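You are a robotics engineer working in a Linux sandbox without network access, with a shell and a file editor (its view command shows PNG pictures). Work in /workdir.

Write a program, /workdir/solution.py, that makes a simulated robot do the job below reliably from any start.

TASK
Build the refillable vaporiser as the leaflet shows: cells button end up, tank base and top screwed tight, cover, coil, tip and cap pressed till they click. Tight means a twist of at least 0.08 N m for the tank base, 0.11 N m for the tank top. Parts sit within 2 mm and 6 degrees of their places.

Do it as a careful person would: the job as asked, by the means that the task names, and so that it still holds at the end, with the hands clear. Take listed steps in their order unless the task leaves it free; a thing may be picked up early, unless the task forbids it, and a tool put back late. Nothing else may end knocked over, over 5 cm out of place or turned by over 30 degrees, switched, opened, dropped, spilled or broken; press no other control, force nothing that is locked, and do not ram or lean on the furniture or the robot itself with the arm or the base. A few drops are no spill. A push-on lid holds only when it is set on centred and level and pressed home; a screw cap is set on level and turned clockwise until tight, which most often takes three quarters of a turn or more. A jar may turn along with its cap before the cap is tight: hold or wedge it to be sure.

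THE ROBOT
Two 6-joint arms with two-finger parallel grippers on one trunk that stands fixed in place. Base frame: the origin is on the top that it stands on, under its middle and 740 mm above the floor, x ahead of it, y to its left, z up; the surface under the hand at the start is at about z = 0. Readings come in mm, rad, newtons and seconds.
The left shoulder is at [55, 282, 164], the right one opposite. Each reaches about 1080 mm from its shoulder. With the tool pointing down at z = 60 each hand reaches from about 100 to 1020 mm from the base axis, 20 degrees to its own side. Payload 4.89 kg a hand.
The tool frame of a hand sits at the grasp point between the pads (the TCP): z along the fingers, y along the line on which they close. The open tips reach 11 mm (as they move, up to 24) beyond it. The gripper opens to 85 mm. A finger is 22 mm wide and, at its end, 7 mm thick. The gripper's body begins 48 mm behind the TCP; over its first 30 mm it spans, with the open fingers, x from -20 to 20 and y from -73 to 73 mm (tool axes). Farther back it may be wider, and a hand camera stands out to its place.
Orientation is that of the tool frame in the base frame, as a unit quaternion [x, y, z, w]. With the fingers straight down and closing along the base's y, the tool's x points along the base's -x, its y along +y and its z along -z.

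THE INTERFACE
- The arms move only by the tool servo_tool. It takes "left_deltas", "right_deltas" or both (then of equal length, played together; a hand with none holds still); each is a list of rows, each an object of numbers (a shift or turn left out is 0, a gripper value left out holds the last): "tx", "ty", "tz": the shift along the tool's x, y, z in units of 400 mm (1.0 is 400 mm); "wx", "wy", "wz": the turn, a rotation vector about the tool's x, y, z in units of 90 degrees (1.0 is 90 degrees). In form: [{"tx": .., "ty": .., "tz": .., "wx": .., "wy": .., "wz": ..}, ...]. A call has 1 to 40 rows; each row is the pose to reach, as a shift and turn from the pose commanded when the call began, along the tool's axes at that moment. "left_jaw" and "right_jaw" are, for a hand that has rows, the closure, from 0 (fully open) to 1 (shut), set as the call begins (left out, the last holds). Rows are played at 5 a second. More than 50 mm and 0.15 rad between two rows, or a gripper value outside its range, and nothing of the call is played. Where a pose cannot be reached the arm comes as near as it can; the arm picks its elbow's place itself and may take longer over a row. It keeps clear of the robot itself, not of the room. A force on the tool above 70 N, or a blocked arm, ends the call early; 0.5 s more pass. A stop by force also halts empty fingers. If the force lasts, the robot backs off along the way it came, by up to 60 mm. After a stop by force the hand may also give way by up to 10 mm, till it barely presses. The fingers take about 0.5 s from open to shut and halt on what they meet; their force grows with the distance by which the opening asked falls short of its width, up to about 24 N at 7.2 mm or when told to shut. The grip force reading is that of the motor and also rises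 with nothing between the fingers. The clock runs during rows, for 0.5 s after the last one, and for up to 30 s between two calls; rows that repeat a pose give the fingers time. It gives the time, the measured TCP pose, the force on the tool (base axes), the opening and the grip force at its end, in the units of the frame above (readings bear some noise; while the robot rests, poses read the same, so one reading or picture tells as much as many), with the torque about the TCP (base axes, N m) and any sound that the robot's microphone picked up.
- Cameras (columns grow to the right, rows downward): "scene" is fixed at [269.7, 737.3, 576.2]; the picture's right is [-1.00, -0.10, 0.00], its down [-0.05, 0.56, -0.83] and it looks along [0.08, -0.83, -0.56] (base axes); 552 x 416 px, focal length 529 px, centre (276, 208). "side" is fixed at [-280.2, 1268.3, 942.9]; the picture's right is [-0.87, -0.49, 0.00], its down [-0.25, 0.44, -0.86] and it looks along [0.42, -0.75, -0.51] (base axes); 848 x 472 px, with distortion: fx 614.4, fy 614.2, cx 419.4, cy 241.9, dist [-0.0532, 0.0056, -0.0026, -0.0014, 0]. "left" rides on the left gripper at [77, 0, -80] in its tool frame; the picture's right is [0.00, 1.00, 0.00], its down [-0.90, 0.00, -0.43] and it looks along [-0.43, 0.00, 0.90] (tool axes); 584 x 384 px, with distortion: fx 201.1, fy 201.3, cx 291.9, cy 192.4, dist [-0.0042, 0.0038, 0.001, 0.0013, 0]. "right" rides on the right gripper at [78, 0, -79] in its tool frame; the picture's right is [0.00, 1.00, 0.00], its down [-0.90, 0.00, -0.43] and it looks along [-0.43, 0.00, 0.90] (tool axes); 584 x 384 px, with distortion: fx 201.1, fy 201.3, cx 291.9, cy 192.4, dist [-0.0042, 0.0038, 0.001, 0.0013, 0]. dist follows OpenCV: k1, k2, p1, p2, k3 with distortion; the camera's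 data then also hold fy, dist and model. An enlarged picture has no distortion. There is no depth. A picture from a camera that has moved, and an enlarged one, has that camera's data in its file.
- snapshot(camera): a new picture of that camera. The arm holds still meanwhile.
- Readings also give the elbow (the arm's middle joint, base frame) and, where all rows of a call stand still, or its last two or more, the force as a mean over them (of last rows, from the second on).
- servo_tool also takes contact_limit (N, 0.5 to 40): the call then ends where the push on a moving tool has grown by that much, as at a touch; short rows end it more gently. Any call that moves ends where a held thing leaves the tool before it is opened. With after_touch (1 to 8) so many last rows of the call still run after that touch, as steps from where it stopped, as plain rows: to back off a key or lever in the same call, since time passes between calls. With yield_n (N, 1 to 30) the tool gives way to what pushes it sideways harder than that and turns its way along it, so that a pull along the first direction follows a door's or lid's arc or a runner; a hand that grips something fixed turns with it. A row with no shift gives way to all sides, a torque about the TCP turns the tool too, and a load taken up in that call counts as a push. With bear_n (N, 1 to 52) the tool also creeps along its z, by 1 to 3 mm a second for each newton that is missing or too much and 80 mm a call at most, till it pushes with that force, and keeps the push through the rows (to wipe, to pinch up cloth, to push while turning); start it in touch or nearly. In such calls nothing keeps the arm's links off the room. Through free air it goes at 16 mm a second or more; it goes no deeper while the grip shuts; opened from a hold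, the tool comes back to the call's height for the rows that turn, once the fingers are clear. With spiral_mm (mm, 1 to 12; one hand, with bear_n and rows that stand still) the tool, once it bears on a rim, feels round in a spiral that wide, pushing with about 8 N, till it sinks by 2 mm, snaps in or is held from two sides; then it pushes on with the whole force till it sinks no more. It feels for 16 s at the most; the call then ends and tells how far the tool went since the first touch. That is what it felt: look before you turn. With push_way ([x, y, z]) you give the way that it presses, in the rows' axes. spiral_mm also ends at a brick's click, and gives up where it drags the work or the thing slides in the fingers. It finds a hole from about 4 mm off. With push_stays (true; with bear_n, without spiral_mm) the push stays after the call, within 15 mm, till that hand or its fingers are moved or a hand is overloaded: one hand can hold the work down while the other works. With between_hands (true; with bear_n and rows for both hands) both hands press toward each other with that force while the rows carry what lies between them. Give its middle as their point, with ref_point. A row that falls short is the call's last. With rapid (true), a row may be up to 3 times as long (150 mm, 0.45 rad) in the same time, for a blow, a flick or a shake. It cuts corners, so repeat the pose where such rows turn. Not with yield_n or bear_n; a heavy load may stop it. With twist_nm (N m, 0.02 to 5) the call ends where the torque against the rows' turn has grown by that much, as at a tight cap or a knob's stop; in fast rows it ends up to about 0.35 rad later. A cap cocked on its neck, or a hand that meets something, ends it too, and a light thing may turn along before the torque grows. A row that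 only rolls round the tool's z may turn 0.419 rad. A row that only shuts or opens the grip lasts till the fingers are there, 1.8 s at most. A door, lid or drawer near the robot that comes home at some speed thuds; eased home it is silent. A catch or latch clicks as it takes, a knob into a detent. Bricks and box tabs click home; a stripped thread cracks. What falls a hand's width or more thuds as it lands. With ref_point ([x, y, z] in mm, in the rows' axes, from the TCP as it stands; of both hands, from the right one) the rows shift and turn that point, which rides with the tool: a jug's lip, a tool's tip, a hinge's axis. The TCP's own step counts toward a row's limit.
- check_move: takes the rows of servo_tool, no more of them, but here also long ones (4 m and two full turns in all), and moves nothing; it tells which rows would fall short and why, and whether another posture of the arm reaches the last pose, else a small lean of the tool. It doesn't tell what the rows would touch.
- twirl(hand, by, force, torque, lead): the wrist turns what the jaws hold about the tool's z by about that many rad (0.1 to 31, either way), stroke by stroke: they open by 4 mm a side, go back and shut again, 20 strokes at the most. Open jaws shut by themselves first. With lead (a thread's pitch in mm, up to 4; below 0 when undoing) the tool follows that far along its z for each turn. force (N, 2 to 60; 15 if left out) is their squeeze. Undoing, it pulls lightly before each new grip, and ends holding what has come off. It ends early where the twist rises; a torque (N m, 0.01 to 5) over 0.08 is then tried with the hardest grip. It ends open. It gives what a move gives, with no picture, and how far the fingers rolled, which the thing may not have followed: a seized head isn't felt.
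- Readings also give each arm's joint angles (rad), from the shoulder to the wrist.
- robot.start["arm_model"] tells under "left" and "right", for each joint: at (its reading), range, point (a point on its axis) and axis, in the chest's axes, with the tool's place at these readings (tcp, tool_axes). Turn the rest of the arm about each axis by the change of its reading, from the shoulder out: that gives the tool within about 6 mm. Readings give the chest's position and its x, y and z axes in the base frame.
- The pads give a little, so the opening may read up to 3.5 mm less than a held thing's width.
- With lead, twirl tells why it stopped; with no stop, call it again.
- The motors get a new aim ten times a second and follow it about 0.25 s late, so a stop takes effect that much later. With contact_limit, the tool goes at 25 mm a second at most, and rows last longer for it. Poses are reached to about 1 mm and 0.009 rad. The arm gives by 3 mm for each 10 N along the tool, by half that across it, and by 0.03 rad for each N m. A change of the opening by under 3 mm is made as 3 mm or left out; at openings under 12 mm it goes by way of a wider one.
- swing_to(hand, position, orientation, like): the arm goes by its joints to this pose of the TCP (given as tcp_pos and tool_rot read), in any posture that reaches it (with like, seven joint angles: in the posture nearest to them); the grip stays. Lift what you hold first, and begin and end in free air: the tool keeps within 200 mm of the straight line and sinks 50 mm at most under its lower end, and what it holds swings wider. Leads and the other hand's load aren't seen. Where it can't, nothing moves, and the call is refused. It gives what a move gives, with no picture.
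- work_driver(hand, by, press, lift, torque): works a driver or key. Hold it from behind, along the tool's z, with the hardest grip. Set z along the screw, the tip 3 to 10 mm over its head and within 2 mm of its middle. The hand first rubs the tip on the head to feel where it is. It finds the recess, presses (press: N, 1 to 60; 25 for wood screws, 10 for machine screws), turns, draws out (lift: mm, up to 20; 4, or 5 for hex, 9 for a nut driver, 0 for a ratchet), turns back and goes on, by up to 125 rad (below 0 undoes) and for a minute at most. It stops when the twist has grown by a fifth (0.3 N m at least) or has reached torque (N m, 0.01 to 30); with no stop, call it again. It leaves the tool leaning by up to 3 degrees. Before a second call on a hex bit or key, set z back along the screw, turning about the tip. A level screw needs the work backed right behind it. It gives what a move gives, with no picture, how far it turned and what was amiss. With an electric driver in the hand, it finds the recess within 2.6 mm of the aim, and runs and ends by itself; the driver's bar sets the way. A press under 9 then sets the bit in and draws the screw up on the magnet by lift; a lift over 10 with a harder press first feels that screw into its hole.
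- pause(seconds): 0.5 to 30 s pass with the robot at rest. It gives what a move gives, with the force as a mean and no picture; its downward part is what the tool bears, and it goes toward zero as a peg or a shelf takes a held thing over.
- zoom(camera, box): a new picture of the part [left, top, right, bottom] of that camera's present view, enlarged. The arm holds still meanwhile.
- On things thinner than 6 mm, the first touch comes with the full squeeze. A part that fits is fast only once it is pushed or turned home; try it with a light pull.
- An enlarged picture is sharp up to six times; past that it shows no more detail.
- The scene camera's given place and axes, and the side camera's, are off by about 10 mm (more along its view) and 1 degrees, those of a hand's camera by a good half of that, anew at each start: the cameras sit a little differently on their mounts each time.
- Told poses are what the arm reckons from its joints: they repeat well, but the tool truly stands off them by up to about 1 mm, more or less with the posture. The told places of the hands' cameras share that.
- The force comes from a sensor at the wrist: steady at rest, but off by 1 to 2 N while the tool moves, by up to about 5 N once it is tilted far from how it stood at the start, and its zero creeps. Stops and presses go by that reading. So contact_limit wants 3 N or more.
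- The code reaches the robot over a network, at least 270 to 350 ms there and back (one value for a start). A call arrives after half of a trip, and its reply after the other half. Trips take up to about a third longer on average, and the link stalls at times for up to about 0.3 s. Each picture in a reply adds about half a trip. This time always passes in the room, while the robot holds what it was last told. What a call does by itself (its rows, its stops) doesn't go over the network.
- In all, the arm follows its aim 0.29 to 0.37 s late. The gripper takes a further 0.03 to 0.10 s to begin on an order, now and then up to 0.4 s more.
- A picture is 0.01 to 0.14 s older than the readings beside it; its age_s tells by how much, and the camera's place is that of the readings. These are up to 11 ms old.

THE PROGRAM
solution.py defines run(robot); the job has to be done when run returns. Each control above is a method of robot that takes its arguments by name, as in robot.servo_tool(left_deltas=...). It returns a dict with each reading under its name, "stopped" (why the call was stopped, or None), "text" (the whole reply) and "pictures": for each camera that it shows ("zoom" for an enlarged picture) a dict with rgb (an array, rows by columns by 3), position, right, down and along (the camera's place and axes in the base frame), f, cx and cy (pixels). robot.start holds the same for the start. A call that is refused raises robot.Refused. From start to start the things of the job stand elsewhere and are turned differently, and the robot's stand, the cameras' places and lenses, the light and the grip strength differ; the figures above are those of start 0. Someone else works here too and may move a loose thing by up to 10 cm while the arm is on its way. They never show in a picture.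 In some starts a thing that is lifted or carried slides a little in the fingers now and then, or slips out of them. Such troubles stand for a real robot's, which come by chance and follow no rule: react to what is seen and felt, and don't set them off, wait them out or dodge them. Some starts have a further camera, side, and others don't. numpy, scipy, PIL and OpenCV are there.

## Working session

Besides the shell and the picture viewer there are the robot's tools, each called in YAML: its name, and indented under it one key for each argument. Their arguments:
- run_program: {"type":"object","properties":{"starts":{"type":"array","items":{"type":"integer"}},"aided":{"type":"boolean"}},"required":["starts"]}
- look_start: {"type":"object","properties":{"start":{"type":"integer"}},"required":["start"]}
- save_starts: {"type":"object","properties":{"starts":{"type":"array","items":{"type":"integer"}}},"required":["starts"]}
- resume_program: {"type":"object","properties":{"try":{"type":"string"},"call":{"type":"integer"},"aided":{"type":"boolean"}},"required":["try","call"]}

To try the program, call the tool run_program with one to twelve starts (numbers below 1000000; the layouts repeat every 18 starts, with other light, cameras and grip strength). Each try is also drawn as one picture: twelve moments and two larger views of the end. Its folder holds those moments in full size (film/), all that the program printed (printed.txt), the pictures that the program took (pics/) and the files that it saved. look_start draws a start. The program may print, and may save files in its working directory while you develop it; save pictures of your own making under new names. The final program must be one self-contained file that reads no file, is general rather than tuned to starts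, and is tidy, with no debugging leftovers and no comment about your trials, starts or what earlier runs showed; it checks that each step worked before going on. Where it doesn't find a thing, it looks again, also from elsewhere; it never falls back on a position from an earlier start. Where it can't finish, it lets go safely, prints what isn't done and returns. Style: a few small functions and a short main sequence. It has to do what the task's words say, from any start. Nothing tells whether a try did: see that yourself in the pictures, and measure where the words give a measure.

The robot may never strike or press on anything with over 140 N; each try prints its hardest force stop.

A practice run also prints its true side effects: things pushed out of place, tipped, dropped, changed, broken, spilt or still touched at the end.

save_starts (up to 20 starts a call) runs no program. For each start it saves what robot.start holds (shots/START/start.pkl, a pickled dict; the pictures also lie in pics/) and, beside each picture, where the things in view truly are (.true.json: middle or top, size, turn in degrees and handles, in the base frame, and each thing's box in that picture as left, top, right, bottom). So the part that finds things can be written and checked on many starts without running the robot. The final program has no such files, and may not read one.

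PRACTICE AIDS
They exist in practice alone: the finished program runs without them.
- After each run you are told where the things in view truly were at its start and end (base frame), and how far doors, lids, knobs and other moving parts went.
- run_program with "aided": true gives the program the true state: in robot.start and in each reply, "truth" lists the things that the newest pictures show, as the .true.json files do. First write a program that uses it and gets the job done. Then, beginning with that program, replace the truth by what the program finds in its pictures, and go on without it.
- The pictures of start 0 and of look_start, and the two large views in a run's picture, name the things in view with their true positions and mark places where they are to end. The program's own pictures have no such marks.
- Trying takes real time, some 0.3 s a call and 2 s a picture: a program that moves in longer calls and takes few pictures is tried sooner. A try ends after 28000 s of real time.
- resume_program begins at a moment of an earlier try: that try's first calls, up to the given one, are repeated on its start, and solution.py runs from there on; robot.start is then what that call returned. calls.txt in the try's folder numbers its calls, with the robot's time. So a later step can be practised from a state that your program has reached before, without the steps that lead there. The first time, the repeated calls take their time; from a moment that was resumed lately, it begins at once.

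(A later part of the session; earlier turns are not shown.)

View /workdir/runs/021_start2/film.png

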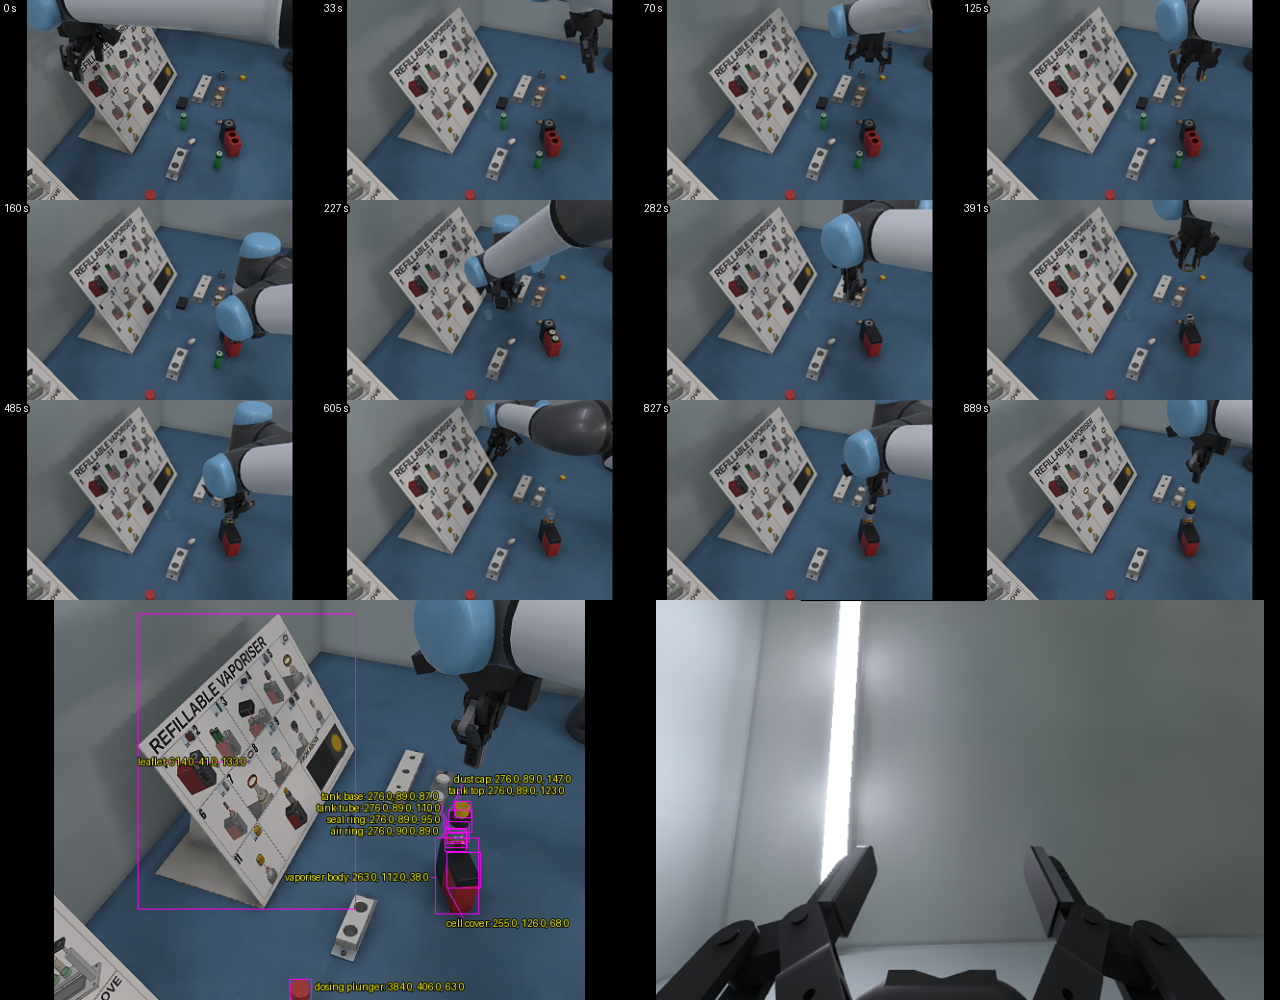

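```bash
cd /workdir; cat runs/021_start2/printed.txt; wc runs/021_start2/log.txt; head -c 28000 runs/021_start2/log.txt | cut -c1-210
```

```text
The vaporiser is built.
  599 10181 49866 runs/021_start2/log.txt
MAKE_ROOM cpu 0
   #1 t2 l4  p 620.8 224.6 360.6 F 0.1 -0.3 -0.1 Tz -0.01 w 85.3 0.0 
   #2 t3 r3  p 622.2 -333.9 360 F -0.2 -0.1 -0.5 Tz -0.01 w 85.3 0.1 
   #3 t14 r40  p -71.4 -154.9 1167.1 F -0.3 -2.3 1.3 Tz 0.04 w 85.3 0.1 
   #4 t15 r3  p -81 -189.1 1179.6 F -0.9 -1.9 0.7 Tz 0.0 w 85.3 0.0 
FIND_PARTS cpu 2
   #5 t18 l11 jaw=85 p 330.1 370.1 249.9 F 0.4 -1.2 0.6 Tz 0.02 w 85.3 0.1 
   #10 t23 l9 jaw=85 p 400.6 239.2 249.8 F -0.2 0.3 -0.2 Tz 0.01 w 85.3 0.0 
   #15 t27 l6 jaw=85 p 260.2 150.2 250.5 F -0.6 -1.8 0.5 Tz 0.02 w 85.3 0.0 
   #20 t33 l14 jaw=85 p 200.1 -10.1 249.8 F 0.8 0.8 -0.9 Tz 0.04 w 85.3 0.0 
   #25 t38 l10 jaw=85 p 349.7 -209.7 250.1 F 0.9 1.9 -0.9 Tz 0.0 w 85.3 0.0 
   #30 t47 l32 jaw=85 p 400.1 -220 250.5 F 0.3 -0.2 0.1 Tz 0.0 w 85.3 0.0 
   #35 t51 l6 jaw=85 p 310.4 -70 249.5 F -0.9 -1 0.6 Tz 0.07 w 85.3 0.2 
TUNE_CAMERA seal ring cpu 3
  calibrate [ 334.4 -130.8   14. ] yaw 0.0 z[0.0, 0.0, 1.0] 6 mount [ 73.35   0.32 -76.3 ]
   #40 t58 l8  p 278.4 -83.8 154.6 F 0.1 0.4 -0.4 Tz 0.01 w 85.3 0.1 
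   #42 t60 l5  p 362.8 -140.8 128.4 F -0.3 -0.2 -0.5 Tz 0.01 w 85.3 0.0 
   #44 t63 l8  p 261.1 -129.8 259.3 F 0.3 0.3 -0.7 Tz 0.0 w 85.3 0.1 
   #46 t67 l10  p 388.1 -84.9 129.1 F 0.2 1.8 -0.6 Tz 0.04 w 85.3 0.0 
   #48 t70 l10  p 328.3 -101.5 128.5 F 0.5 0.1 -0.2 Tz 0.01 w 85.3 0.1 
   #50 t73 l5  p 346.9 -203.2 153.8 F -0.4 -0.1 -0.4 Tz 0.0 w 85.3 0.1 
   #52 t76 l8  p 390.2 -177.9 259 F -0.1 0.1 -0.1 Tz -0.01 w 85.3 0.0 
   #54 t78 l6  p 268.6 -106.9 129.7 F -1 0.6 -0.5 Tz 0.0 w 85.3 0.1 
   #56 t81 l7  p 407.8 -130.7 154.4 F -0.2 -0.5 -0.5 Tz -0.01 w 85.3 0.0 
   #58 t84 l5  p 306.8 -140.7 128.3 F -0.5 0.1 -0.3 Tz 0.0 w 85.3 0.1 
   #60 t87 l11  p 390.6 -83.9 259.5 F -0.3 0.3 -0.8 Tz 0.0 w 85.3 0.1 
   #62 t90 l7  p 300.1 -191.8 129.5 F -1 -2.1 0.6 Tz 0.06 w 85.3 0.0 
  calibrate [ 334.2 -131.    14. ] yaw 0.0 z[0.0, 0.0, 1.0] 18 mount [ 73.93   1.21 -75.51]
  identify body 0.30 [257.6 111.9   0. ] yaw -57.7 z[0.0, 0.0, 1.0] (vs truth@63 [ 1.6 -0.1  0. ] tilt 0 yaw -58.0)
  identify first cell 0.36 [408.5  95.    0. ] yaw 0.0 z[0.0, 0.0, 1.0] (vs truth@63 [ 0.5  0.  -0.5] tilt 0 yaw -95.0)
  identify second cell 0.28 [271.9 199.2   0. ] yaw 0.0 z[0.0, 0.0, 1.0] (vs truth@63 [-0.1 -0.8 -0.5] tilt 0 yaw 115.0)
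  identify seal ring 0.52 [ 334.2 -130.9   14. ] yaw 0.0 z[0.0, 0.0, 1.0] (vs truth@63 [ 0.2  0.1 -0.2] tilt 0 yaw -90.0)
  identify air ring 0.49 [334.2 -79.   14. ] yaw 0.0 z[0.0, 0.0, 1.0] (vs truth@63 [ 0.2 -0.   0.5] tilt 0 yaw -90.0)
  identify dust cap 0.59 [ 273.6 -236.9    0. ] yaw 0.0 z[0.0, 0.0, 1.0] (vs truth@63 [-0.4  0.1  0. ] tilt 0 yaw 28.0)
  identify coil 0.13 [311.5  33.9   6. ] yaw -148.6 z[-0.854, -0.521, 0.0] (vs truth@63 [-0.  -0.2  0. ] tilt 90 yaw -60.0)
  identify drip tip 0.36 [357.9 132.4   7.5] yaw 56.6 z[0.551, 0.834, 0.0] (vs truth@63 [-0.1  0.6 -0.5] tilt 90 yaw -123.0)
  identify cover 0.50 [447.7 -12.9   0. ] yaw -86.6 z[0.0, 0.0, 1.0] (vs truth@63 [ 0.7 -0.9 -0.3] tilt 0 yaw 94.0)
  identify tank top 0.24 [ 573.9 -208.9    0. ] yaw 0.0 z[0.0, 0.0, 1.0] (vs truth@63 [-0.1  0.1  0. ] tilt 0 yaw -86.0)
  identify tank base 0.27 [ 352.9 -219.8    0. ] yaw 0.0 z[0.0, 0.0, 1.0] (vs truth@63 [-0.1  0.2  0.2] tilt 0 yaw -71.0)
  identify tube 0.26 [469.6  67.4   0. ] yaw 0.0 z[0.0, 0.0, 1.0] (vs truth@63 [-0.4  0.4  0. ] tilt 0 yaw -39.0)
INSPECT body cpu 40
   #64 t125 l18 jaw=45 p 296.1 49.3 215.6 F 0.1 -0.4 -0.3 Tz 0.01 w 45.1 0.1 
   #66 t128 l6 jaw=45 p 241.2 136.1 189.1 F -0.3 -0.4 -0.2 Tz 0.01 w 45.1 0.0 
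  identify body 0.39 [256.3 112.8   0. ] yaw -57.5 z[0.0, 0.0, 1.0] (vs truth@67 [0.3 0.8 0. ] tilt 0 yaw -58.0)
  fit k[0, 1] inspect body borne 0.84 moved [ 0.16 -0.34 -1.34] 0.4deg -> [256.5 112.5  -1.3] yaw -58.0 z[0.0, 0.0, 1.0] (vs truth@67 [ 0.5  0.5 -1.3] tilt 0 yaw -58.0)
  grasp building=True pitch -0>0 w 18.0 at [408.5  95.   79.4] yaw -75
INSPECT first cell cpu 42
   #68 t133 l9 jaw=45 p 426.6 23.1 172.3 F -0.2 0 -0.2 Tz 0.01 w 45.1 0.0 
   #70 t136 l6 jaw=45 p 400 122.8 145.7 F 0.2 -0.3 -0.1 Tz 0.02 w 45.1 0.1 
  identify first cell 0.23 [408.   95.8   0. ] yaw 0.0 z[0.0, 0.0, 1.0] (vs truth@71 [ 0.   0.8 -0.5] tilt 0 yaw -95.0)
  fit k[2, 3] inspect first cell borne 0.85 moved [ 0.19 -0.64 -0.73] 0.0deg -> [408.2  95.1  -0.7] yaw 0.0 z[0.0, 0.0, 1.0] (vs truth@71 [ 0.2  0.1 -1.2] tilt 0 yaw -95.0)
  grasp building=True pitch -0>0 w 18.0 at [408.2  95.1  79.4] yaw -75
TAKE cpu 43
   #72 t138 l4 jaw=30 p 408 94.9 103.5 F 0.2 0.5 -0.3 Tz 0.03 w 30.4 0.0 
   #73 t140 l5 contact=5 p 408.4 94.8 79.4 F -0.7 0.5 0.2 Tz 0.02 w 30.4 0.0 
SIGHT_HOLD first cell cpu 43
  fit k[4] sight_hold first cell borne 0.84 moved [ 0.55  0.09 -0.39] 0.2deg -> [408.2  95.6   0.4] yaw -0.0 z[-0.001, 0.003, 1.0] (vs truth@74 [ 0.1  0.7 -0.1] tilt 0 yaw -95.0)
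   #75 t142 l2 jaw=9 p 408.4 94.8 79.5 F 0.2 0.7 0.3 Tz 0.03 w 18.5 36.5 
   #76 t144 l4  p 408.2 95.2 103.1 F 0.2 0.5 -0.8 Tz 0.01 w 18.5 36.4 
LAY body first cell cpu 43
SIGHT_SEAT body first cell cpu 43
   #77 t146 l7  p 280.3 72.8 216 F 0.3 0.1 -0.8 Tz 0.01 w 18.5 36.6 
  search body 0.71 [256.5 112.5   0. ] yaw -58.0 z[0.0, 0.0, 1.0]
  fit k[5] sight_seat body borne 0.76 moved [-0.03 -0.17  0.  ] 0.1deg -> [256.4 112.3   0. ] yaw -57.8 z[0.0, 0.0, 1.0] (vs truth@78 [0.4 0.3 0. ] tilt 0 yaw -58.0)
  fit k[6] sight_seat body borne 0.76 moved [ 0. -0.  0.] 0.0deg -> [256.4 112.3   0. ] yaw -57.8 z[0.0, 0.0, 1.0] (vs truth@78 [0.4 0.3 0. ] tilt 0 yaw -58.0)
CHECK_HOLD cpu 44
SIGHT_HOLD first cell cpu 44
  fit k[7] sight_hold first cell borne 0.85 moved [-0.3  -0.48  0.64] 0.2deg -> [279.5  73.1 136.3] yaw 17.1 z[0.005, 0.002, 1.0] (vs truth@79 [-0.3  0.2 -0.2] tilt 0 yaw -78.0)
   #80 t150 l6  p 241.9 135.7 169.2 F 0.2 0.1 -0.5 Tz 0.02 w 18.5 37.1 
SLIP_IN first cell cpu 44
   #81 t151 l2  p 241.8 135.3 172.2 F -0.1 0.2 -1.1 Tz 0.01 w 18.5 36.7 
   #82 t160 l37 contact=4 p 241.5 135.2 85.5 F -0.8 0.1 0.4 Tz 0.03 w 18.5 36.2 stopped in row 37 (left hand): the force on the tool changed by as much as was asked; the commanded pose now lies on the row's lin
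FASTEN body first cell cpu 44
   #83 t161 l2 jaw=30 p 241.6 135.2 85.5 F -0.8 0.1 0.3 Tz 0.04 w 30.0 0.0 
TAMP body first cell cpu 44
   #84 t163 l3  p 241.2 136.2 103.4 F -0.1 -0.4 -1 Tz 0.01 w 30.0 0.0 
   #85 t164 l2 jaw=0 p 241.2 136.1 103.4 F -0.3 -0.5 -1 Tz 0.01 w 0.0 36.2 
   #86 t166 l7 contact=4 p 241.5 136 95 F 0.1 -0.2 0.8 Tz 0.02 w 0.0 34.6 stopped in row 7 (left hand): the force on the tool changed by as much as was asked; the commanded pose now lies on the row's line, as f
   #87 t169 l8 bear=7 p 241.6 135.9 94.9 F -1.2 1.1 6.6 Tz 0.02 w 0.0 34.7 
   #88 t170 l2  p 241.4 136.1 95.8 F 0 -0.2 0.3 Tz 0.02 w 0.0 36.3 
   #89 t172 l4  p 240.7 136.5 131.5 F -0.2 -0.1 -0.6 Tz 0.0 w 0.0 36.6 
  grasp building=True pitch -0>0 w 18.0 at [271.9 199.2  79.4] yaw -60
INSPECT second cell cpu 44
   #90 t175 l5 jaw=45 p 308.5 134.7 172.7 F -0.6 0.3 -0.5 Tz 0.02 w 45.6 0.0 
   #92 t178 l6 jaw=45 p 256.6 223.8 146 F 0.5 -0.2 -0.3 Tz 0.02 w 45.6 0.1 
  identify second cell 0.24 [271.6 200.    0. ] yaw 0.0 z[0.0, 0.0, 1.0] (vs truth@93 [-0.4 -0.  -0.5] tilt 0 yaw 115.0)
  fit k[8, 9] inspect second cell borne 0.87 moved [ 0.19 -0.31 -0.3 ] 0.0deg -> [271.8 199.7  -0.3] yaw 0.0 z[0.0, 0.0, 1.0] (vs truth@93 [-0.2 -0.3 -0.8] tilt 0 yaw 115.0)
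  grasp building=True pitch -0>0 w 18.0 at [271.8 199.7  79.4] yaw -90
TAKE cpu 45
   #94 t181 l6 jaw=30 p 271.5 200 103.5 F -0.4 0.1 0 Tz 0.02 w 30.4 0.0 
   #95 t183 l5 contact=5 p 271.4 199.8 79 F -0.1 -0.2 0.5 Tz 0.02 w 30.4 0.0 
SIGHT_HOLD second cell cpu 46
  fit k[10] sight_hold second cell borne 0.88 moved [ 0.59 -0.19  0.11] 0.1deg -> [271.6 200.2  -0.1] yaw -0.0 z[0.0, 0.003, 1.0] (vs truth@96 [-0.4  0.3 -0.6] tilt 0 yaw 115.0)
   #97 t185 l2 jaw=9 p 271.4 199.8 79.3 F -0.1 -0.5 1 Tz 0.02 w 18.5 35.3 
   #98 t186 l4  p 271.2 199.9 103.8 F -0.4 0.4 -0.9 Tz 0.0 w 18.5 35.2 
LAY body second cell cpu 46
SIGHT_SEAT body second cell cpu 46
   #99 t189 l8  p 292.5 52.5 215.7 F 0.1 0.1 -0.9 Tz 0.02 w 18.5 35.1 
  search body 0.72 [256.4 112.    0. ] yaw -57.8 z[0.0, 0.0, 1.0]
  fit k[11] sight_seat body borne 0.73 moved [-0.03 -0.11  0.  ] 0.0deg -> [256.4 111.9   0. ] yaw -57.8 z[0.0, 0.0, 1.0] (vs truth@100 [ 0.4 -0.1  0. ] tilt 0 yaw -58.0)
  fit k[12] sight_seat body borne 0.74 moved [-0. -0.  0.] 0.0deg -> [256.4 111.9   0. ] yaw -57.8 z[0.0, 0.0, 1.0] (vs truth@100 [ 0.4 -0.1  0. ] tilt 0 yaw -58.0)
CHECK_HOLD cpu 46
SIGHT_HOLD second cell cpu 46
  fit k[13] sight_hold second cell borne 0.76 moved [-0.05 -0.17  0.26] 0.1deg -> [291.7  52.5 136.3] yaw 32.2 z[0.007, 0.004, 1.0] (vs truth@101 [-0.1 -0.3 -0.2] tilt 0 yaw 147.0)
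   #102 t192 l5  p 253.9 115.8 168.9 F -0.2 0.2 -0.6 Tz 0.02 w 18.5 35.2 
SLIP_IN second cell cpu 46
   #103 t194 l2  p 253.9 115.9 171.8 F -0.8 0.3 -0.9 Tz 0.0 w 18.5 35.4 
   #104 t202 l37 contact=4 p 254.3 115.4 85.3 F -0.7 0.3 0.3 Tz 0.03 w 18.1 35.1 stopped in row 37 (left hand): the force on the tool changed by as much as was asked; the commanded pose now lies on the row's li
FASTEN body second cell cpu 46
   #105 t204 l2 jaw=30 p 254.3 115.4 85.2 F -0.6 0.4 0.3 Tz 0.02 w 30.0 0.0 
TAMP body second cell cpu 46
   #106 t205 l3  p 254.1 115.6 103.9 F -0.8 -0.3 0 Tz 0.0 w 30.0 0.1 
   #107 t207 l2 jaw=0 p 254.1 115.6 103.8 F -0.8 -0.2 0 Tz 0.0 w 0.0 36.3 
   #108 t209 l8 contact=4 p 254 115.6 95.1 F -0.6 0 -0.2 Tz 0.03 w 0.0 34.9 stopped in row 7 (left hand): the force on the tool changed by as much as was asked; the commanded pose now lies on the row's line, as
   #109 t211 l8 bear=7 p 254.2 115.4 94.9 F -1.8 0.7 6.3 Tz 0.02 w 0.0 34.4 
   #110 t212 l2  p 254.2 115.7 95.1 F -0.9 -0.3 0.9 Tz 0.02 w 0.0 34.5 
   #111 t214 l4  p 253.8 116.1 130.3 F -0.3 0.6 0 Tz 0.0 w 0.0 36.3 
  grasp building=True pitch -0>0 w 32.0 at [447.7 -12.9  27.6] yaw -87
INSPECT cover cpu 47
   #112 t218 l11 jaw=45 p 450.8 -86.9 146.6 F -0.4 0 -0.7 Tz 0.02 w 45.1 0.2 
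   #114 t221 l6 jaw=45 p 444.7 16.5 121.1 F -0.2 -0.3 -0.6 Tz 0.02 w 45.1 0.0 
  identify cover 0.45 [447.7 -12.2   0. ] yaw -86.6 z[0.0, 0.0, 1.0] (vs truth@115 [ 0.7 -0.2 -0.3] tilt 0 yaw 94.0)
  fit k[14, 15] inspect cover borne 0.76 moved [-0.04 -0.25 -1.59] 0.4deg -> [447.7 -12.4  -1.6] yaw -86.1 z[0.0, 0.0, 1.0] (vs truth@115 [ 0.7 -0.4 -1.9] tilt 0 yaw 94.0)
  grasp building=True pitch -0>0 w 32.0 at [447.7 -12.4  27.6] yaw -86
TAKE cpu 49
   #116 t225 l5 jaw=44 p 447.9 -11.9 52.4 F -0.1 0.1 -0.3 Tz 0.03 w 45.1 0.1 
   #117 t227 l6 contact=5 p 448.2 -12.4 28 F -0.4 0.6 0 Tz 0.03 w 45.1 0.0 
SIGHT_HOLD cover cpu 49
  fit k[16] sight_hold cover borne 0.77 moved [-0.24 -0.15  1.48] 0.3deg -> [447.6 -12.7  -1.5] yaw -86.1 z[-0.0, 0.005, 1.0] (vs truth@118 [ 0.6 -0.6 -1.8] tilt 0 yaw 94.0)
   #119 t230 l2 jaw=23 p 448 -12.2 28 F -0.9 0.4 0.3 Tz 0.02 w 31.9 44.1 
   #120 t231 l4  p 447.5 -12.1 51.5 F -0.4 0.1 -0.9 Tz 0.01 w 31.9 44.1 
LAY body cover cpu 49
SIGHT_SEAT body cover cpu 49
   #121 t234 l10  p 285.6 62.7 215.1 F 0.5 -0.4 -0.4 Tz 0.02 w 31.9 44.1 
  search body 0.75 [256.1 112.2   0. ] yaw -57.8 z[0.0, 0.0, 1.0]
  fit k[17] sight_seat body borne 0.72 moved [ 0.08 -0.13  0.  ] 0.1deg -> [256.2 112.1   0. ] yaw -57.7 z[0.0, 0.0, 1.0] (vs truth@122 [0.2 0.1 0. ] tilt 0 yaw -58.0)
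  fit k[18] sight_seat body borne 0.71 moved [ 0.   -0.01  0.  ] 0.0deg -> [256.2 112.1   0. ] yaw -57.7 z[0.0, 0.0, 1.0] (vs truth@122 [0.2 0.1 0. ] tilt 0 yaw -58.0)
CHECK_HOLD cpu 49
SIGHT_HOLD cover cpu 49
  fit k[19] sight_hold cover borne 0.64 moved [-0.69 -0.01  1.01] 0.4deg -> [286.1  61.6 184.6] yaw -57.8 z[-0.014, 0.013, 1.0] (vs truth@123 [ 0.  -1.3 -2.7] tilt 0 yaw 122.0)
   #124 t238 l7  p 246.9 127.2 118.9 F -0.1 -0.2 -0.6 Tz 0.02 w 31.9 44.4 
SLIP_IN cover cpu 50
   #125 t239 l2  p 247.4 125.9 120.8 F -0.3 0 -0.3 Tz 0.01 w 31.9 44.2 
   #126 t243 l15 contact=4 p 248.1 125.9 89.3 F 0.2 -0.2 0.9 Tz 0.03 w 31.9 44.1 stopped in row 15 (left hand): the force on the tool changed by as much as was asked; the commanded pose now lies on the row's li
FASTEN body cover cpu 50
   #127 t245 l2 jaw=44 p 248 125.9 89.3 F -0.4 -0.1 0.1 Tz 0.02 w 44.1 0.1 
TAMP body cover cpu 50
   #128 t246 l3  p 246.7 125.7 108.7 F -0.4 0.1 -0.8 Tz 0.0 w 44.1 0.0 
   #129 t248 l2 jaw=0 p 246.8 125.7 108.6 F -0.7 0.3 -0.7 Tz 0.0 w 0.0 29.5 
   #130 t250 l8 contact=4 p 247.2 125.3 101.2 F -0.3 -0.1 0.7 Tz 0.02 w 0.0 29.2 stopped in row 6 (left hand): the force on the tool changed by as much as was asked; the commanded pose now lies on the row's lin
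   #131 t252 l8 bear=12 p 247.4 125.6 100.1 F -2.2 2.9 12.1 Tz 0.02 w 0.0 35.0 heard: snap
   #132 t254 l2  p 247.4 125.5 100.3 F -0.1 0 1.4 Tz 0.02 w 0.0 29.2 
   #133 t255 l4  p 246.8 125.8 135 F -0.5 -0.1 -0.2 Tz -0.01 w 0.0 29.4 
  grasp building=True pitch -0>0 w 25.0 at [ 352.9 -219.8   39.6] yaw -135
INSPECT tank base cpu 50
   #134 t260 l14 jaw=45 p 299.2 -271.2 153.3 F -0.2 0.6 -0.5 Tz 0.02 w 45.6 0.1 
   #136 t263 l9 jaw=45 p 373 -198.6 128.2 F -0.6 -0.9 -0.6 Tz 0.01 w 45.6 0.1 
  identify tank base 0.40 [ 352.6 -220.4    0. ] yaw 0.0 z[0.0, 0.0, 1.0] (vs truth@137 [-0.4 -0.4  0.2] tilt 0 yaw -71.0)
  fit k[20, 21] inspect tank base borne 0.74 moved [-0.01 -0.18 -0.75] 0.0deg -> [ 352.6 -220.6   -0.8] yaw 0.0 z[0.0, 0.0, 1.0] (vs truth@137 [-0.4 -0.6 -0.5] tilt 0 yaw -71.0)
  grasp building=True pitch -0>0 w 25.0 at [ 352.6 -220.6   39.6] yaw -150
TAKE cpu 51
   #138 t266 l4 jaw=37 p 352.6 -220.1 67.9 F -0.1 -0.3 -0.3 Tz 0.03 w 37.6 0.1 
   #139 t268 l6 contact=5 p 352.6 -220.4 39.2 F 0 0.1 -0.5 Tz 0.03 w 37.6 0.1 
SIGHT_HOLD tank base cpu 51
  fit k[22] sight_hold tank base borne 0.71 moved [-0.25 -0.17  0.93] 0.4deg -> [ 352.2 -220.6   -0.9] yaw -0.0 z[0.005, 0.003, 1.0] (vs truth@140 [-0.7 -0.6 -0.7] tilt 0 yaw -71.0)
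   #141 t271 l2 jaw=16 p 352.6 -220.3 39.4 F 0 0.3 -0.1 Tz 0.03 w 24.8 44.1 
   #142 t273 l4  p 352.5 -220.4 68.1 F -0.4 0.2 -1.3 Tz 0.0 w 24.8 43.3 
LAY body tank base cpu 51
SIGHT_SEAT body tank base cpu 51
   #143 t282 l31  p 334 128.6 215.6 F -0.7 -0.5 -0.7 Tz 0.01 w 24.8 43.5 
  search body 0.66 [256.6 112.6   0. ] yaw -57.7 z[0.0, 0.0, 1.0]
  fit k[23] sight_seat body borne 0.65 moved [-0.04 -0.16  0.  ] 0.1deg -> [256.6 112.4   0. ] yaw -57.7 z[0.0, 0.0, 1.0] (vs truth@144 [-0.4  0.4  0. ] tilt 0 yaw -58.0)
  fit k[24] sight_seat body borne 0.64 moved [ 0. -0.  0.] 0.0deg -> [256.6 112.4   0. ] yaw -57.7 z[0.0, 0.0, 1.0] (vs truth@144 [-0.4  0.4  0. ] tilt 0 yaw -58.0)
CHECK_HOLD cpu 54
SIGHT_HOLD tank base cpu 54
  fit k[25] sight_hold tank base borne 0.71 moved [-0.12 -0.11  0.22] 0.1deg -> [334.6 128.7 175.3] yaw -178.0 z[-0.008, -0.003, 1.0] (vs truth@145 [ 0.4 -0.3 -0.5] tilt 0 yaw 111.0)
   #146 t286 l6  p 271 90.8 129.1 F 0.4 0.3 -0.8 Tz 0.02 w 24.8 44.1 
SLIP_IN tank base cpu 54
   #147 t287 l2  p 271.2 91 131.7 F 0.2 -0.1 -1.9 Tz 0.0 w 24.8 43.6 
   #148 t290 l10 contact=4 p 270.8 90.2 113.8 F 0.3 -0.4 0.4 Tz 0.03 w 24.8 43.9 stopped in row 9 (left hand): the force on the tool changed by as much as was asked; the commanded pose now lies on the row's lin
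FASTEN body tank base cpu 54
SCREW body tank base cpu 54
   #149 t296 l23 bear=9 twist=0.07 p 270.9 90.1 113.3 F -2.2 1.2 8.1 Tz 0.02 w 24.8 43.9 
   #150 t297 l2  p 270.8 90.5 113.4 F -0.6 -0.1 0.5 Tz 0.03 w 24.8 44.2 
   #151 t299 l2 jaw=37 p 270.8 90.5 113.3 F -0.9 -0.2 -0.1 Tz 0.02 w 36.8 0.1 
   #152 t300 l2  p 270.8 90.5 113.3 F -0.9 0.2 -0.2 Tz 0.02 w 36.8 0.0 
   #153 t304 l17  p 270.9 91.1 113.3 F -0.1 0 -0.8 Tz 0.01 w 36.8 0.1 
   #154 t306 l2 jaw=16 p 270.9 91 113.3 F -0.1 -0.8 -0.1 Tz 0.01 w 24.8 37.1 
   #155 t316 l31 bear=9 twist=0.07 p 270.7 90.7 112.3 F -0.8 -0.2 6.9 Tz 0.04 w 24.8 37.3 
   #156 t318 l2  p 270.7 90.6 112.4 F 0.1 0.6 -0.8 Tz 0.02 w 24.8 36.9 
   #157 t319 l2 jaw=37 p 270.8 90.5 112.3 F 0.1 -0.1 -0.6 Tz 0.01 w 36.8 0.0 
   #158 t324 l17  p 270.8 90.8 112.7 F -0.4 0.4 -0.5 Tz 0.02 w 36.8 0.1 
   #159 t325 l2 jaw=16 p 271 90.7 112.8 F 0.6 0 0.2 Tz 0.02 w 24.8 35.5 
   #160 t334 l31 bear=9 twist=0.07 p 270.8 90.5 111.7 F -1.2 1.5 11 Tz 0.05 w 24.8 36.2 
   #161 t335 l2  p 270.8 90.6 111.7 F 0.5 -0.1 0.1 Tz 0.04 w 24.8 35.9 
   #162 t337 l2 jaw=37 p 270.8 90.6 111.7 F 0 0.1 -0.5 Tz 0.02 w 36.8 0.0 
   #163 t341 l17  p 270.7 90.9 111.2 F 0 0.3 -0.5 Tz 0.02 w 36.8 0.0 
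   #164 t343 l2 jaw=16 p 270.9 90.8 111.3 F 0.2 0 -0.3 Tz 0.03 w 24.8 43.9 
   #165 t348 l31 bear=9 twist=0.07 p 271.2 89.6 110.7 F -1 1.2 0.2 Tz -0.05 w 24.8 44.5 stopped in row 18 (left hand): the torque grew by the amount asked; the commanded pose is now the measured one
   #166 t349 l2  p 271.3 89.6 110.7 F -1.2 1.1 -0.2 Tz -0.01 w 24.8 44.1 
   #167 t351 l2 jaw=37 p 271.3 89.6 110.6 F -0.5 0.5 -0.1 Tz 0.02 w 36.8 0.1 
   #168 t352 l3  p 271.3 89.6 110.7 F -0.3 0.6 -0.5 Tz 0.01 w 36.8 0.1 
TIGHTEN tank base cpu 55
   #169 t354 l0 seconds=0.5 p 271.3 89.6 110.6 F -0.2 0.6 -0.4 Tz 0.01 w 36.8 0.1 
   #170 t355 l2 jaw=16 p 271.3 89.5 110.7 F -0.1 0 -0.1 Tz 0.01 w 24.8 36.5 
   #171 t357 l3 bear=13 p 271.5 89.4 110.6 F -2.7 2.9 13.9 Tz 0.08 w 24.8 36.4 
   #172 t358 l3 bear=14 p 271.6 89.4 110.6 F -3 2.3 13.7 Tz 0.07 w 24.8 36.7 
   #173 t360 l3 bear=15 p 272.3 89.1 110.6 F -0.8 4 15.3 Tz 0.12 w 24.8 36.1 
   #174 t361 l3 bear=16 p 272.2 89.3 110.3 F -0.1 1.1 14.9 Tz 0.24 w 24.8 35.8 
   #175 t363 l2  p 272.1 89.4 110.3 F 0.2 -1.8 2.6 Tz 0.09 w 24.8 35.7 
   #176 t364 l2 jaw=37 p 271.1 88.8 109.2 F -0.1 0.5 0 Tz 0.02 w 36.8 0.0 
   #177 t366 l4  p 271.1 89 138.9 F -0.4 0.2 -0.6 Tz 0.01 w 36.8 0.1 
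INSPECT body cpu 55
   #178 t368 l6 jaw=45 p 294.6 49 240.6 F -0.1 0.3 -0.7 Tz -0.01 w 44.7 0.1 
   #180 t371 l6 jaw=45 p 240 136.4 215.2 F -0.6 0.1 -0.9 Tz 0.02 w 44.7 0.1 
  identify body 0.22 [258.6 111.7   0. ] yaw -59.0 z[0.0, 0.0, 1.0] (vs truth@181 [-0.4 -0.3  0. ] tilt 0 yaw -59.0)
  fit k[26, 27] inspect body borne 0.78 moved [ 0.12 -0.27 -1.45] 0.1deg -> [258.7 111.4  -1.4] yaw -58.9 z[0.0, 0.0, 1.0] (vs truth@181 [-0.3 -0.6 -1.4] tilt 0 yaw -59.0)
  grasp building=True pitch -0>0 w 30.6 at [334.2 -79.   38.9] yaw -90
INSPECT air ring cpu 58
   #182 t377 l11 jaw=45 p 331.8 -153.2 156.2 F -0.7 0.5 -0.2 Tz 0.02 w 44.7 0.1 
   #184 t380 l5 jaw=45 p 332.4 -49.4 130.5 F -0.1 -0.2 -0.3 Tz 0.01 w 44.7 0.1 
  identify air ring 0.52 [334.  -78.7  14. ] yaw 0.0 z[0.0, 0.0, 1.0] (vs truth@185 [-0.   0.3  0.5] tilt 0 yaw -90.0)
  fit k[28, 29] inspect air ring borne 0.76 moved [ 0.11 -0.26 -0.91] 0.0deg -> [334.1 -79.   13.1] yaw 0.0 z[0.0, 0.0, 1.0] (vs truth@185 [ 0.1  0.  -0.4] tilt 0 yaw -90.0)
  grasp building=True pitch -0>0 w 30.6 at [334.1 -79.   38.9] yaw -90
TAKE cpu 58
   #186 t382 l5 jaw=42.6 p 334.1 -78.8 58.8 F -0.8 0.7 -0.7 Tz 0.03 w 41.6 0.0 
   #187 t384 l5 contact=5 p 334 -78.9 38.7 F -0.9 0.2 0 Tz 0.03 w 41.6 0.1 
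SIGHT_HOLD air ring cpu 59
  fit k[30] sight_hold air ring borne 0.61 moved [-0.29 -0.23  1.14] 1.9deg -> [333.9 -79.3  12.9] yaw 0.0 z[-0.0, 0.033, 0.999] (vs truth@188 [-0.1 -0.2 -0.6] tilt 0 yaw -90.0)
   #189 t387 l2 jaw=21.6 p 334 -78.8 39 F -0.8 0.4 -0.2 Tz 0.02 w 30.4 43.7 
   #190 t389 l4  p 334.1 -78.8 58.6 F -0.1 0.6 -0.8 Tz 0.0 w 30.4 44.0 
LAY body air ring cpu 59
SIGHT_SEAT body air ring cpu 59
   #191 t392 l9  p 308.4 25.2 241.4 F 0.2 -0.2 -0.9 Tz 0.02 w 30.4 44.0 
  search body 0.58 [258.6 112.5   0. ] yaw -59.5 z[0.0, 0.0, 1.0]
  fit k[31] sight_seat body borne 0.74 moved [-0.05 -0.1   0.  ] 0.5deg -> [258.5 112.4   0. ] yaw -59.0 z[0.0, 0.0, 1.0] (vs truth@192 [-0.5  0.4  0. ] tilt 0 yaw -59.0)
  fit k[32] sight_seat body borne 0.80 moved [ 0.01 -0.02  0.  ] 0.0deg -> [258.5 112.3   0. ] yaw -59.0 z[0.0, 0.0, 1.0] (vs truth@192 [-0.5  0.3  0. ] tilt 0 yaw -59.0)
CHECK_HOLD cpu 59
SIGHT_HOLD air ring cpu 59
  fit k[33] sight_hold air ring borne 0.53 moved [0.06 0.05 0.26] 0.3deg -> [308.5  24.8 215.3] yaw 30.9 z[-0.022, 0.022, 1.0] (vs truth@193 [ 0.5 -0.1 -0.2] tilt 0 yaw -59.0)
   #194 t395 l6  p 271.7 90.7 140.5 F 0 -0.4 0.1 Tz 0.01 w 30.4 44.0 
SLIP_IN air ring cpu 59
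   #195 t396 l2  p 272.3 89.5 142.6 F -0.4 0 -0.2 Tz 0.01 w 30.4 44.1 
   #196 t400 l15 contact=4 p 272 90.1 111.1 F -0.1 0.2 0.6 Tz 0.04 w 30.4 43.9 stopped in row 15 (left hand): the force on the tool changed by as much as was asked; the commanded pose now lies on the row's line
FASTEN body air ring cpu 59
   #197 t402 l2 jaw=42.6 p 272 90.1 111 F -0.1 0 0 Tz 0.03 w 43.3 0.1 
TAMP body air ring cpu 59
   #198 t403 l2  p 271.8 90.2 125.2 F -0.5 0.3 -0.4 Tz -0.01 w 43.3 0.0 
   #199 t405 l2 jaw=26.5 p 271.8 90.2 125.1 F -0.6 0.2 -0.6 Tz 0.0 w 26.5 0.2 
   #200 t407 l8 contact=4 p 272 90.1 116.7 F -0.3 0.2 0.5 Tz 0.03 w 26.0 0.1 stopped in row 7 (left hand): the force on the tool changed by as much as was asked; the commanded pose now lies on the row's line, a
   #201 t409 l8 bear=7 p 272.1 90 116.5 F -1.9 1.1 5.6 Tz 0.05 w 26.0 0.1 
   #202 t411 l2  p 272.1 90 116.7 F -0.4 0.2 0.6 Tz 0.04 w 26.0 0.1 
   #203 t412 l4  p 271.9 90.2 152.2 F 0.2 0.7 -0.7 Tz 0.0 w 26.5 0.1 
  grasp building=False pitch 35>-55 w 12.0 at [288.5  19.8  25.2] yaw 31
INSPECT coil cpu 60
   #204 t417 l14 jaw=45 p 363.9 64.7 145.5 F -0.7 0.3 0.1 Tz 0.02 w 45.1 0.1 
   #206 t420 l6 jaw=45 p 275.2 10.6 119.2 F -0.2 0.9 -0.5 Tz 0.01 w 45.1 0.0 
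  identify coil 0.21 [311.5  33.5   6. ] yaw -150.0 z[-0.866, -0.5, 0.0] (vs truth@207 [-0.2 -0.3  0. ] tilt 90 yaw -60.0)
  fit k[34, 35] inspect coil borne 0.77 moved [ 0.12  0.18 -0.95] 0.2deg -> [311.6  33.6   5.1] yaw -150.2 z[-0.867, -0.497, 0.0] (vs truth@207 [-0.1 -0.1 -0.9] tilt 90 yaw -60.0)
  grasp building=False pitch 35>-55 w 12.0 at [288.2  20.2  25.2] yaw 30
TAKE cpu 61
   #208 t424 l10 jaw=24 p 287.4 20.6 51.4 F -2.5 -1.7 0.3 Tz 0.1 w 24.4 0.1 
   #209 t426 l6 contact=5 p 287.6 20.5 25.9 F -3.4 -0.8 1.6 Tz 0.01 w 23.9 0.1 stopped in row 6 (left hand): the force on the tool changed by as much as was asked; the commanded pose now lies on the row's line,
SIGHT_HOLD coil cpu 62
  fit k[36] sight_hold coil borne 0.64 moved [ 0.91  0.24 -0.44] 0.4deg -> [310.6  33.3   5.9] yaw 29.8 z[-0.867, -0.497, -0.008] (vs truth@210 [-1.1 -0.4 -0.2] tilt 90 yaw -60.0)
   #211 t428 l2 jaw=3 p 287.7 20.4 26.2 F -2.6 -1.7 2.3 Tz 0.07 w 12.0 35.7 
   #212 t430 l4  p 288.4 20.1 50.7 F -3.1 -1.8 0.2 Tz 0.06 w 12.0 35.5 
PUT_DOWN cpu 62
   #213 t436 l24  p 228 -78.4 57.6 F -1.7 -3.2 -0.1 Tz -0.22 w 12.0 35.6 
CHECK_HOLD cpu 62
SIGHT_HOLD coil cpu 62
  fit k[37] sight_hold coil borne 0.60 moved [-1.12 -0.32  1.6 ] 0.2deg -> [219.9 -59.3  29.5] yaw 112.8 z[-0.002, 0.0, 1.0] (vs truth@214 [-0.1  0.7 -1. ] tilt 0 yaw -65.0)
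   #215 t439 l7 contact=4 p 227.4 -78.9 36.1 F -2.1 -3.3 0.6 Tz -0.27 w 12.0 35.9 
   #216 t442 l14 contact=3 p 227.7 -79.1 27 F -2.4 -3.2 0.8 Tz -0.29 w 12.0 36.0 stopped in row 11 (left hand): the force on the tool changed by as much as was asked; the commanded pose now lies on the row's li
   #217 t444 l2 jaw=24 p 227.6 -79.1 27 F -2.2 -3.3 0.2 Tz -0.28 w 24.4 0.1 
   #218 t445 l5  p 227.5 -78.8 63.1 F -2.1 -2.8 -0.6 Tz -0.26 w 24.4 0.1 
  grasp building=True pitch -0>0 w 12.0 at [219.9 -60.2  37.5] yaw -128
INSPECT coil cpu 62
   #219 t450 l14 jaw=45 p 174.5 -116.9 153.6 F -0.4 0.1 -1 Tz 0.0 w 45.6 0.0 
   #221 t453 l9 jaw=45 p 236.9 -36 126.4 F -0.2 -0.2 -0.3 Tz 0.03 w 45.6 0.0 
  identify coil 0.30 [220.2 -60.6   0. ] yaw 0.0 z[0.0, 0.0, 1.0] (vs truth@222 [ 0.2 -0.6 -0.5] tilt 0 yaw -65.0)
  fit k[38, 39] inspect coil borne 0.73 moved [-0.11 -0.05 -0.44] 0.0deg -> [220.1 -60.6  -0.4] yaw 0.0 z[0.0, 0.0, 1.0] (vs truth@222 [ 0.1 -0.6 -0.9] tilt 0 yaw -65.0)
  grasp building=True pitch -0>0 w 12.0 at [220.1 -60.6  37.5] yaw -135
TAKE cpu 63
   #223 t456 l5 jaw=24 p 219.5 -60.6 65.8 F -0.4 0.3 -0.4 Tz 0.03 w 24.4 0.1 
   #224 t458 l6 contact=5 p 219.8 -60.8 38 F 0.1 0.2 -0.1 Tz 0.03 w 24.4 0.1 
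SIGHT_HOLD coil cpu 63
  fit k[40] sight_hold coil borne 0.76 moved [ 0.43 -0.03 -0.03] 0.1deg -> [220.4 -60.3   0. ] yaw 0.0 z[-0.001, -0.001, 1.0] (vs truth@225 [ 0.4 -0.3 -0.5] tilt 0 yaw -65.0)
   #226 t460 l2 jaw=3 p 219.7 -60.7 38.1 F -0.2 0.4 0.1 Tz 0.02 w 12.0 33.9 
   #227 t462 l4  p 220.6 -60.2 65.7 F -0.8 -0.4 -0.8 Tz 0.02 w 12.0 33.6 
LAY body coil cpu 63
SIGHT_SEAT body coil cpu 63
   #228 t465 l9  p 220.5 38.7 240.7 F -0.5 -0.3 -0.8 Tz 0.02 w 12.0 32.9 
  search body 0.74 [258.8 112.3   0. ] yaw -59.0 z[0.0, 0.0, 1.0]
  fit k[41] sight_seat body borne 0.66 moved [-0.09 -0.12  0.  ] 0.0deg -> [258.7 112.2   0. ] yaw -59.0 z[0.0, 0.0, 1.0] (vs truth@229 [-0.3  0.2  0. ] tilt 0 yaw -59.0)
  fit k[42] sight_seat body borne 0.71 moved [-0.01 -0.    0.  ] 0.0deg -> [258.7 112.2   0. ] yaw -59.0 z[0.0, 0.0, 1.0] (vs truth@229 [-0.3  0.2  0. ] tilt 0 yaw -59.0)
CHECK_HOLD cpu 64
SIGHT_HOLD coil cpu 64
  fit k[43] sight_hold coil borne 0.71 moved [-0.2  -0.13  0.28] 0.2deg -> [220.7  39.3 202.4] yaw 0.4 z[-0.001, -0.005, 1.0] (vs truth@230 [ 0.7  0.2 -0.1] tilt 0 yaw -65.0)
   #231 t468 l6  p 272.4 90.5 153 F -0.2 -0.3 -0.4 Tz 0.03 w 12.0 33.3 
SLIP_IN coil cpu 64
   #232 t470 l2  p 272.3 90.5 155.1 F 0 0 -0.6 Tz 0.01 w 12.0 33.4 
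   #233 t472 l12 contact=4 p 272.5 89.7 138.6 F -0.9 0 0.4 Tz 0.02 w 12.0 33.4 stopped in row 9 (left hand): the force on the tool changed by as much as was asked; the commanded pose now lies on the row's line,
   #234 t474 l5 bear=6 p 272.5 89.6 138.3 F -1.6 1 5.3 Tz 0.03 w 12.0 33.5 
   #235 t475 l2  p 272.5 89.6 139.4 F 0.3 0.1 -0.3 Tz 0.02 w 12.0 32.8 
   #236 t477 l2  p 272.5 89.6 142.4 F 0.1 0.1 -0.8 Tz 0.01 w 12.0 33.4 
   #237 t478 l2  p 272 90.7 145.2 F -0.4 0.6 -1 Tz 0.02 w 12.0 33.6 
   #238 t480 l8 contact=4 p 272.3 90.1 138.1 F -0.1 -0.3 -1 Tz 0.03 w 12.0 32.8 stopped in row 6 (left hand): the force on the tool changed by as much as was asked; the commanded pose now lies on the row's line
   #239 t482 l5 bear=6 p 272.2 90.4 131.3 F 0.3 -1.3 3.7 Tz 0.02 w 12.0 33.9 
   #240 t483 l2  p 272.1 90.1 132.1 F 0.5 -0.6 -0.8 Tz 0.04 w 12.0 32.9 
FASTEN body coil cpu 64
   #241 t485 l2 jaw=24 p 271.7 91.4 132 F 0 -0.3 -0.6 Tz 0.03 w 23.5 0.1 
TAMP body coil cpu 64
   #242 t486 l3  p 272.3 90.2 152.8 F 0.1 -0.3 -0.8 Tz 0.01 w 23.5 0.0 
   #243 t488 l2 jaw=0 p 272.3 90.2 152.7 F 0.1 -0.1 -1 Tz 0.02 w 0.0 36.1 
   #244 t490 l8 contact=4 p 272.4 89.8 144.5 F -0.3 0 0.5 Tz 0.03 w 0.0 36.4 stopped in row 7 (left hand): the force on the tool changed by as much as was asked; the commanded pose now lies on the row's line, a
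   #245 t492 l8 bear=12 p 272.5 89.8 143.2 F -1.6 -0.8 12.6 Tz 0.03 w 0.0 34.9 heard: snap
   #246 t494 l2  p 272.4 90.9 143.2 F -0.1 -0.1 0.3 Tz 0.02 w 0.0 36.3 
   #247 t495 l4  p 272 91.1 178.3 F 0 0.3 -1 Tz 0.01 w 0.0 36.4 
  grasp building=True pitch -0>0 w 28.8 at [ 334.2 -130.9   37.8] yaw -90
INSPECT seal ring cpu 64
   #248 t499 l10 jaw=45 p 331.4 -204.7 155.2 F -0.3 0.3 -0.2 Tz 0.02 w 44.7 0.0 
   #250 t502 l5 jaw=45 p 331.9 -102.1 129.5 F -0.6 -0.3 -0.7 Tz 0.03 w 44.7 0.1 
  identify seal ring 0.40 [ 334.2 -130.9   14. ] yaw 0.0 z[0.0, 0.0, 1.0] (vs truth@251 [ 0.2  0.1 -0.2] tilt 0 yaw -90.0)
  fit k[44, 45] inspect seal ring borne 0.47 moved [ 0.13 -0.1   0.51] 0.0deg -> [ 334.3 -131.    14.5] yaw 0.0 z[0.0, 0.0, 1.0] (vs truth@251 [ 0.3 -0.   0.3] tilt 0 yaw -90.0)
  grasp building=True pitch -0>0 w 28.8 at [ 334.3 -131.    37.8] yaw -90
TAKE cpu 65
   #252 t504 l5 jaw=40.8 p 333.2 -131 58 F -0.2 0.5 0 Tz 0.03 w 40.7 0.2 
   #253 t506 l5 contact=5 p 333.5 -131.1 37.9 F 0.2 0.9 0 Tz 0.04 w 40.7 0.0 
SIGHT_HOLD seal ring cpu 65
  fit k[46] sight_hold seal ring borne 0.46 moved [-0.25 -0.15  0.57] 0.4deg -> [ 334.2 -131.2   13.4] yaw -0.0 z[0.0, -0.008, 1.0] (vs truth@254 [ 0.2 -0.3 -0.8] tilt 0 yaw -90.0)
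   #255 t508 l2 jaw=27.3 p 333.8 -131.1 38.2 F 1.5 -0.1 0.5 Tz 0.03 w 28.3 5.6 
   #256 t510 l3  p 333.6 -131.2 58.4 F -0.5 0.7 -0.7 Tz 0.0 w 28.3 5.6 
LAY body seal ring cpu 66
SIGHT_SE
```

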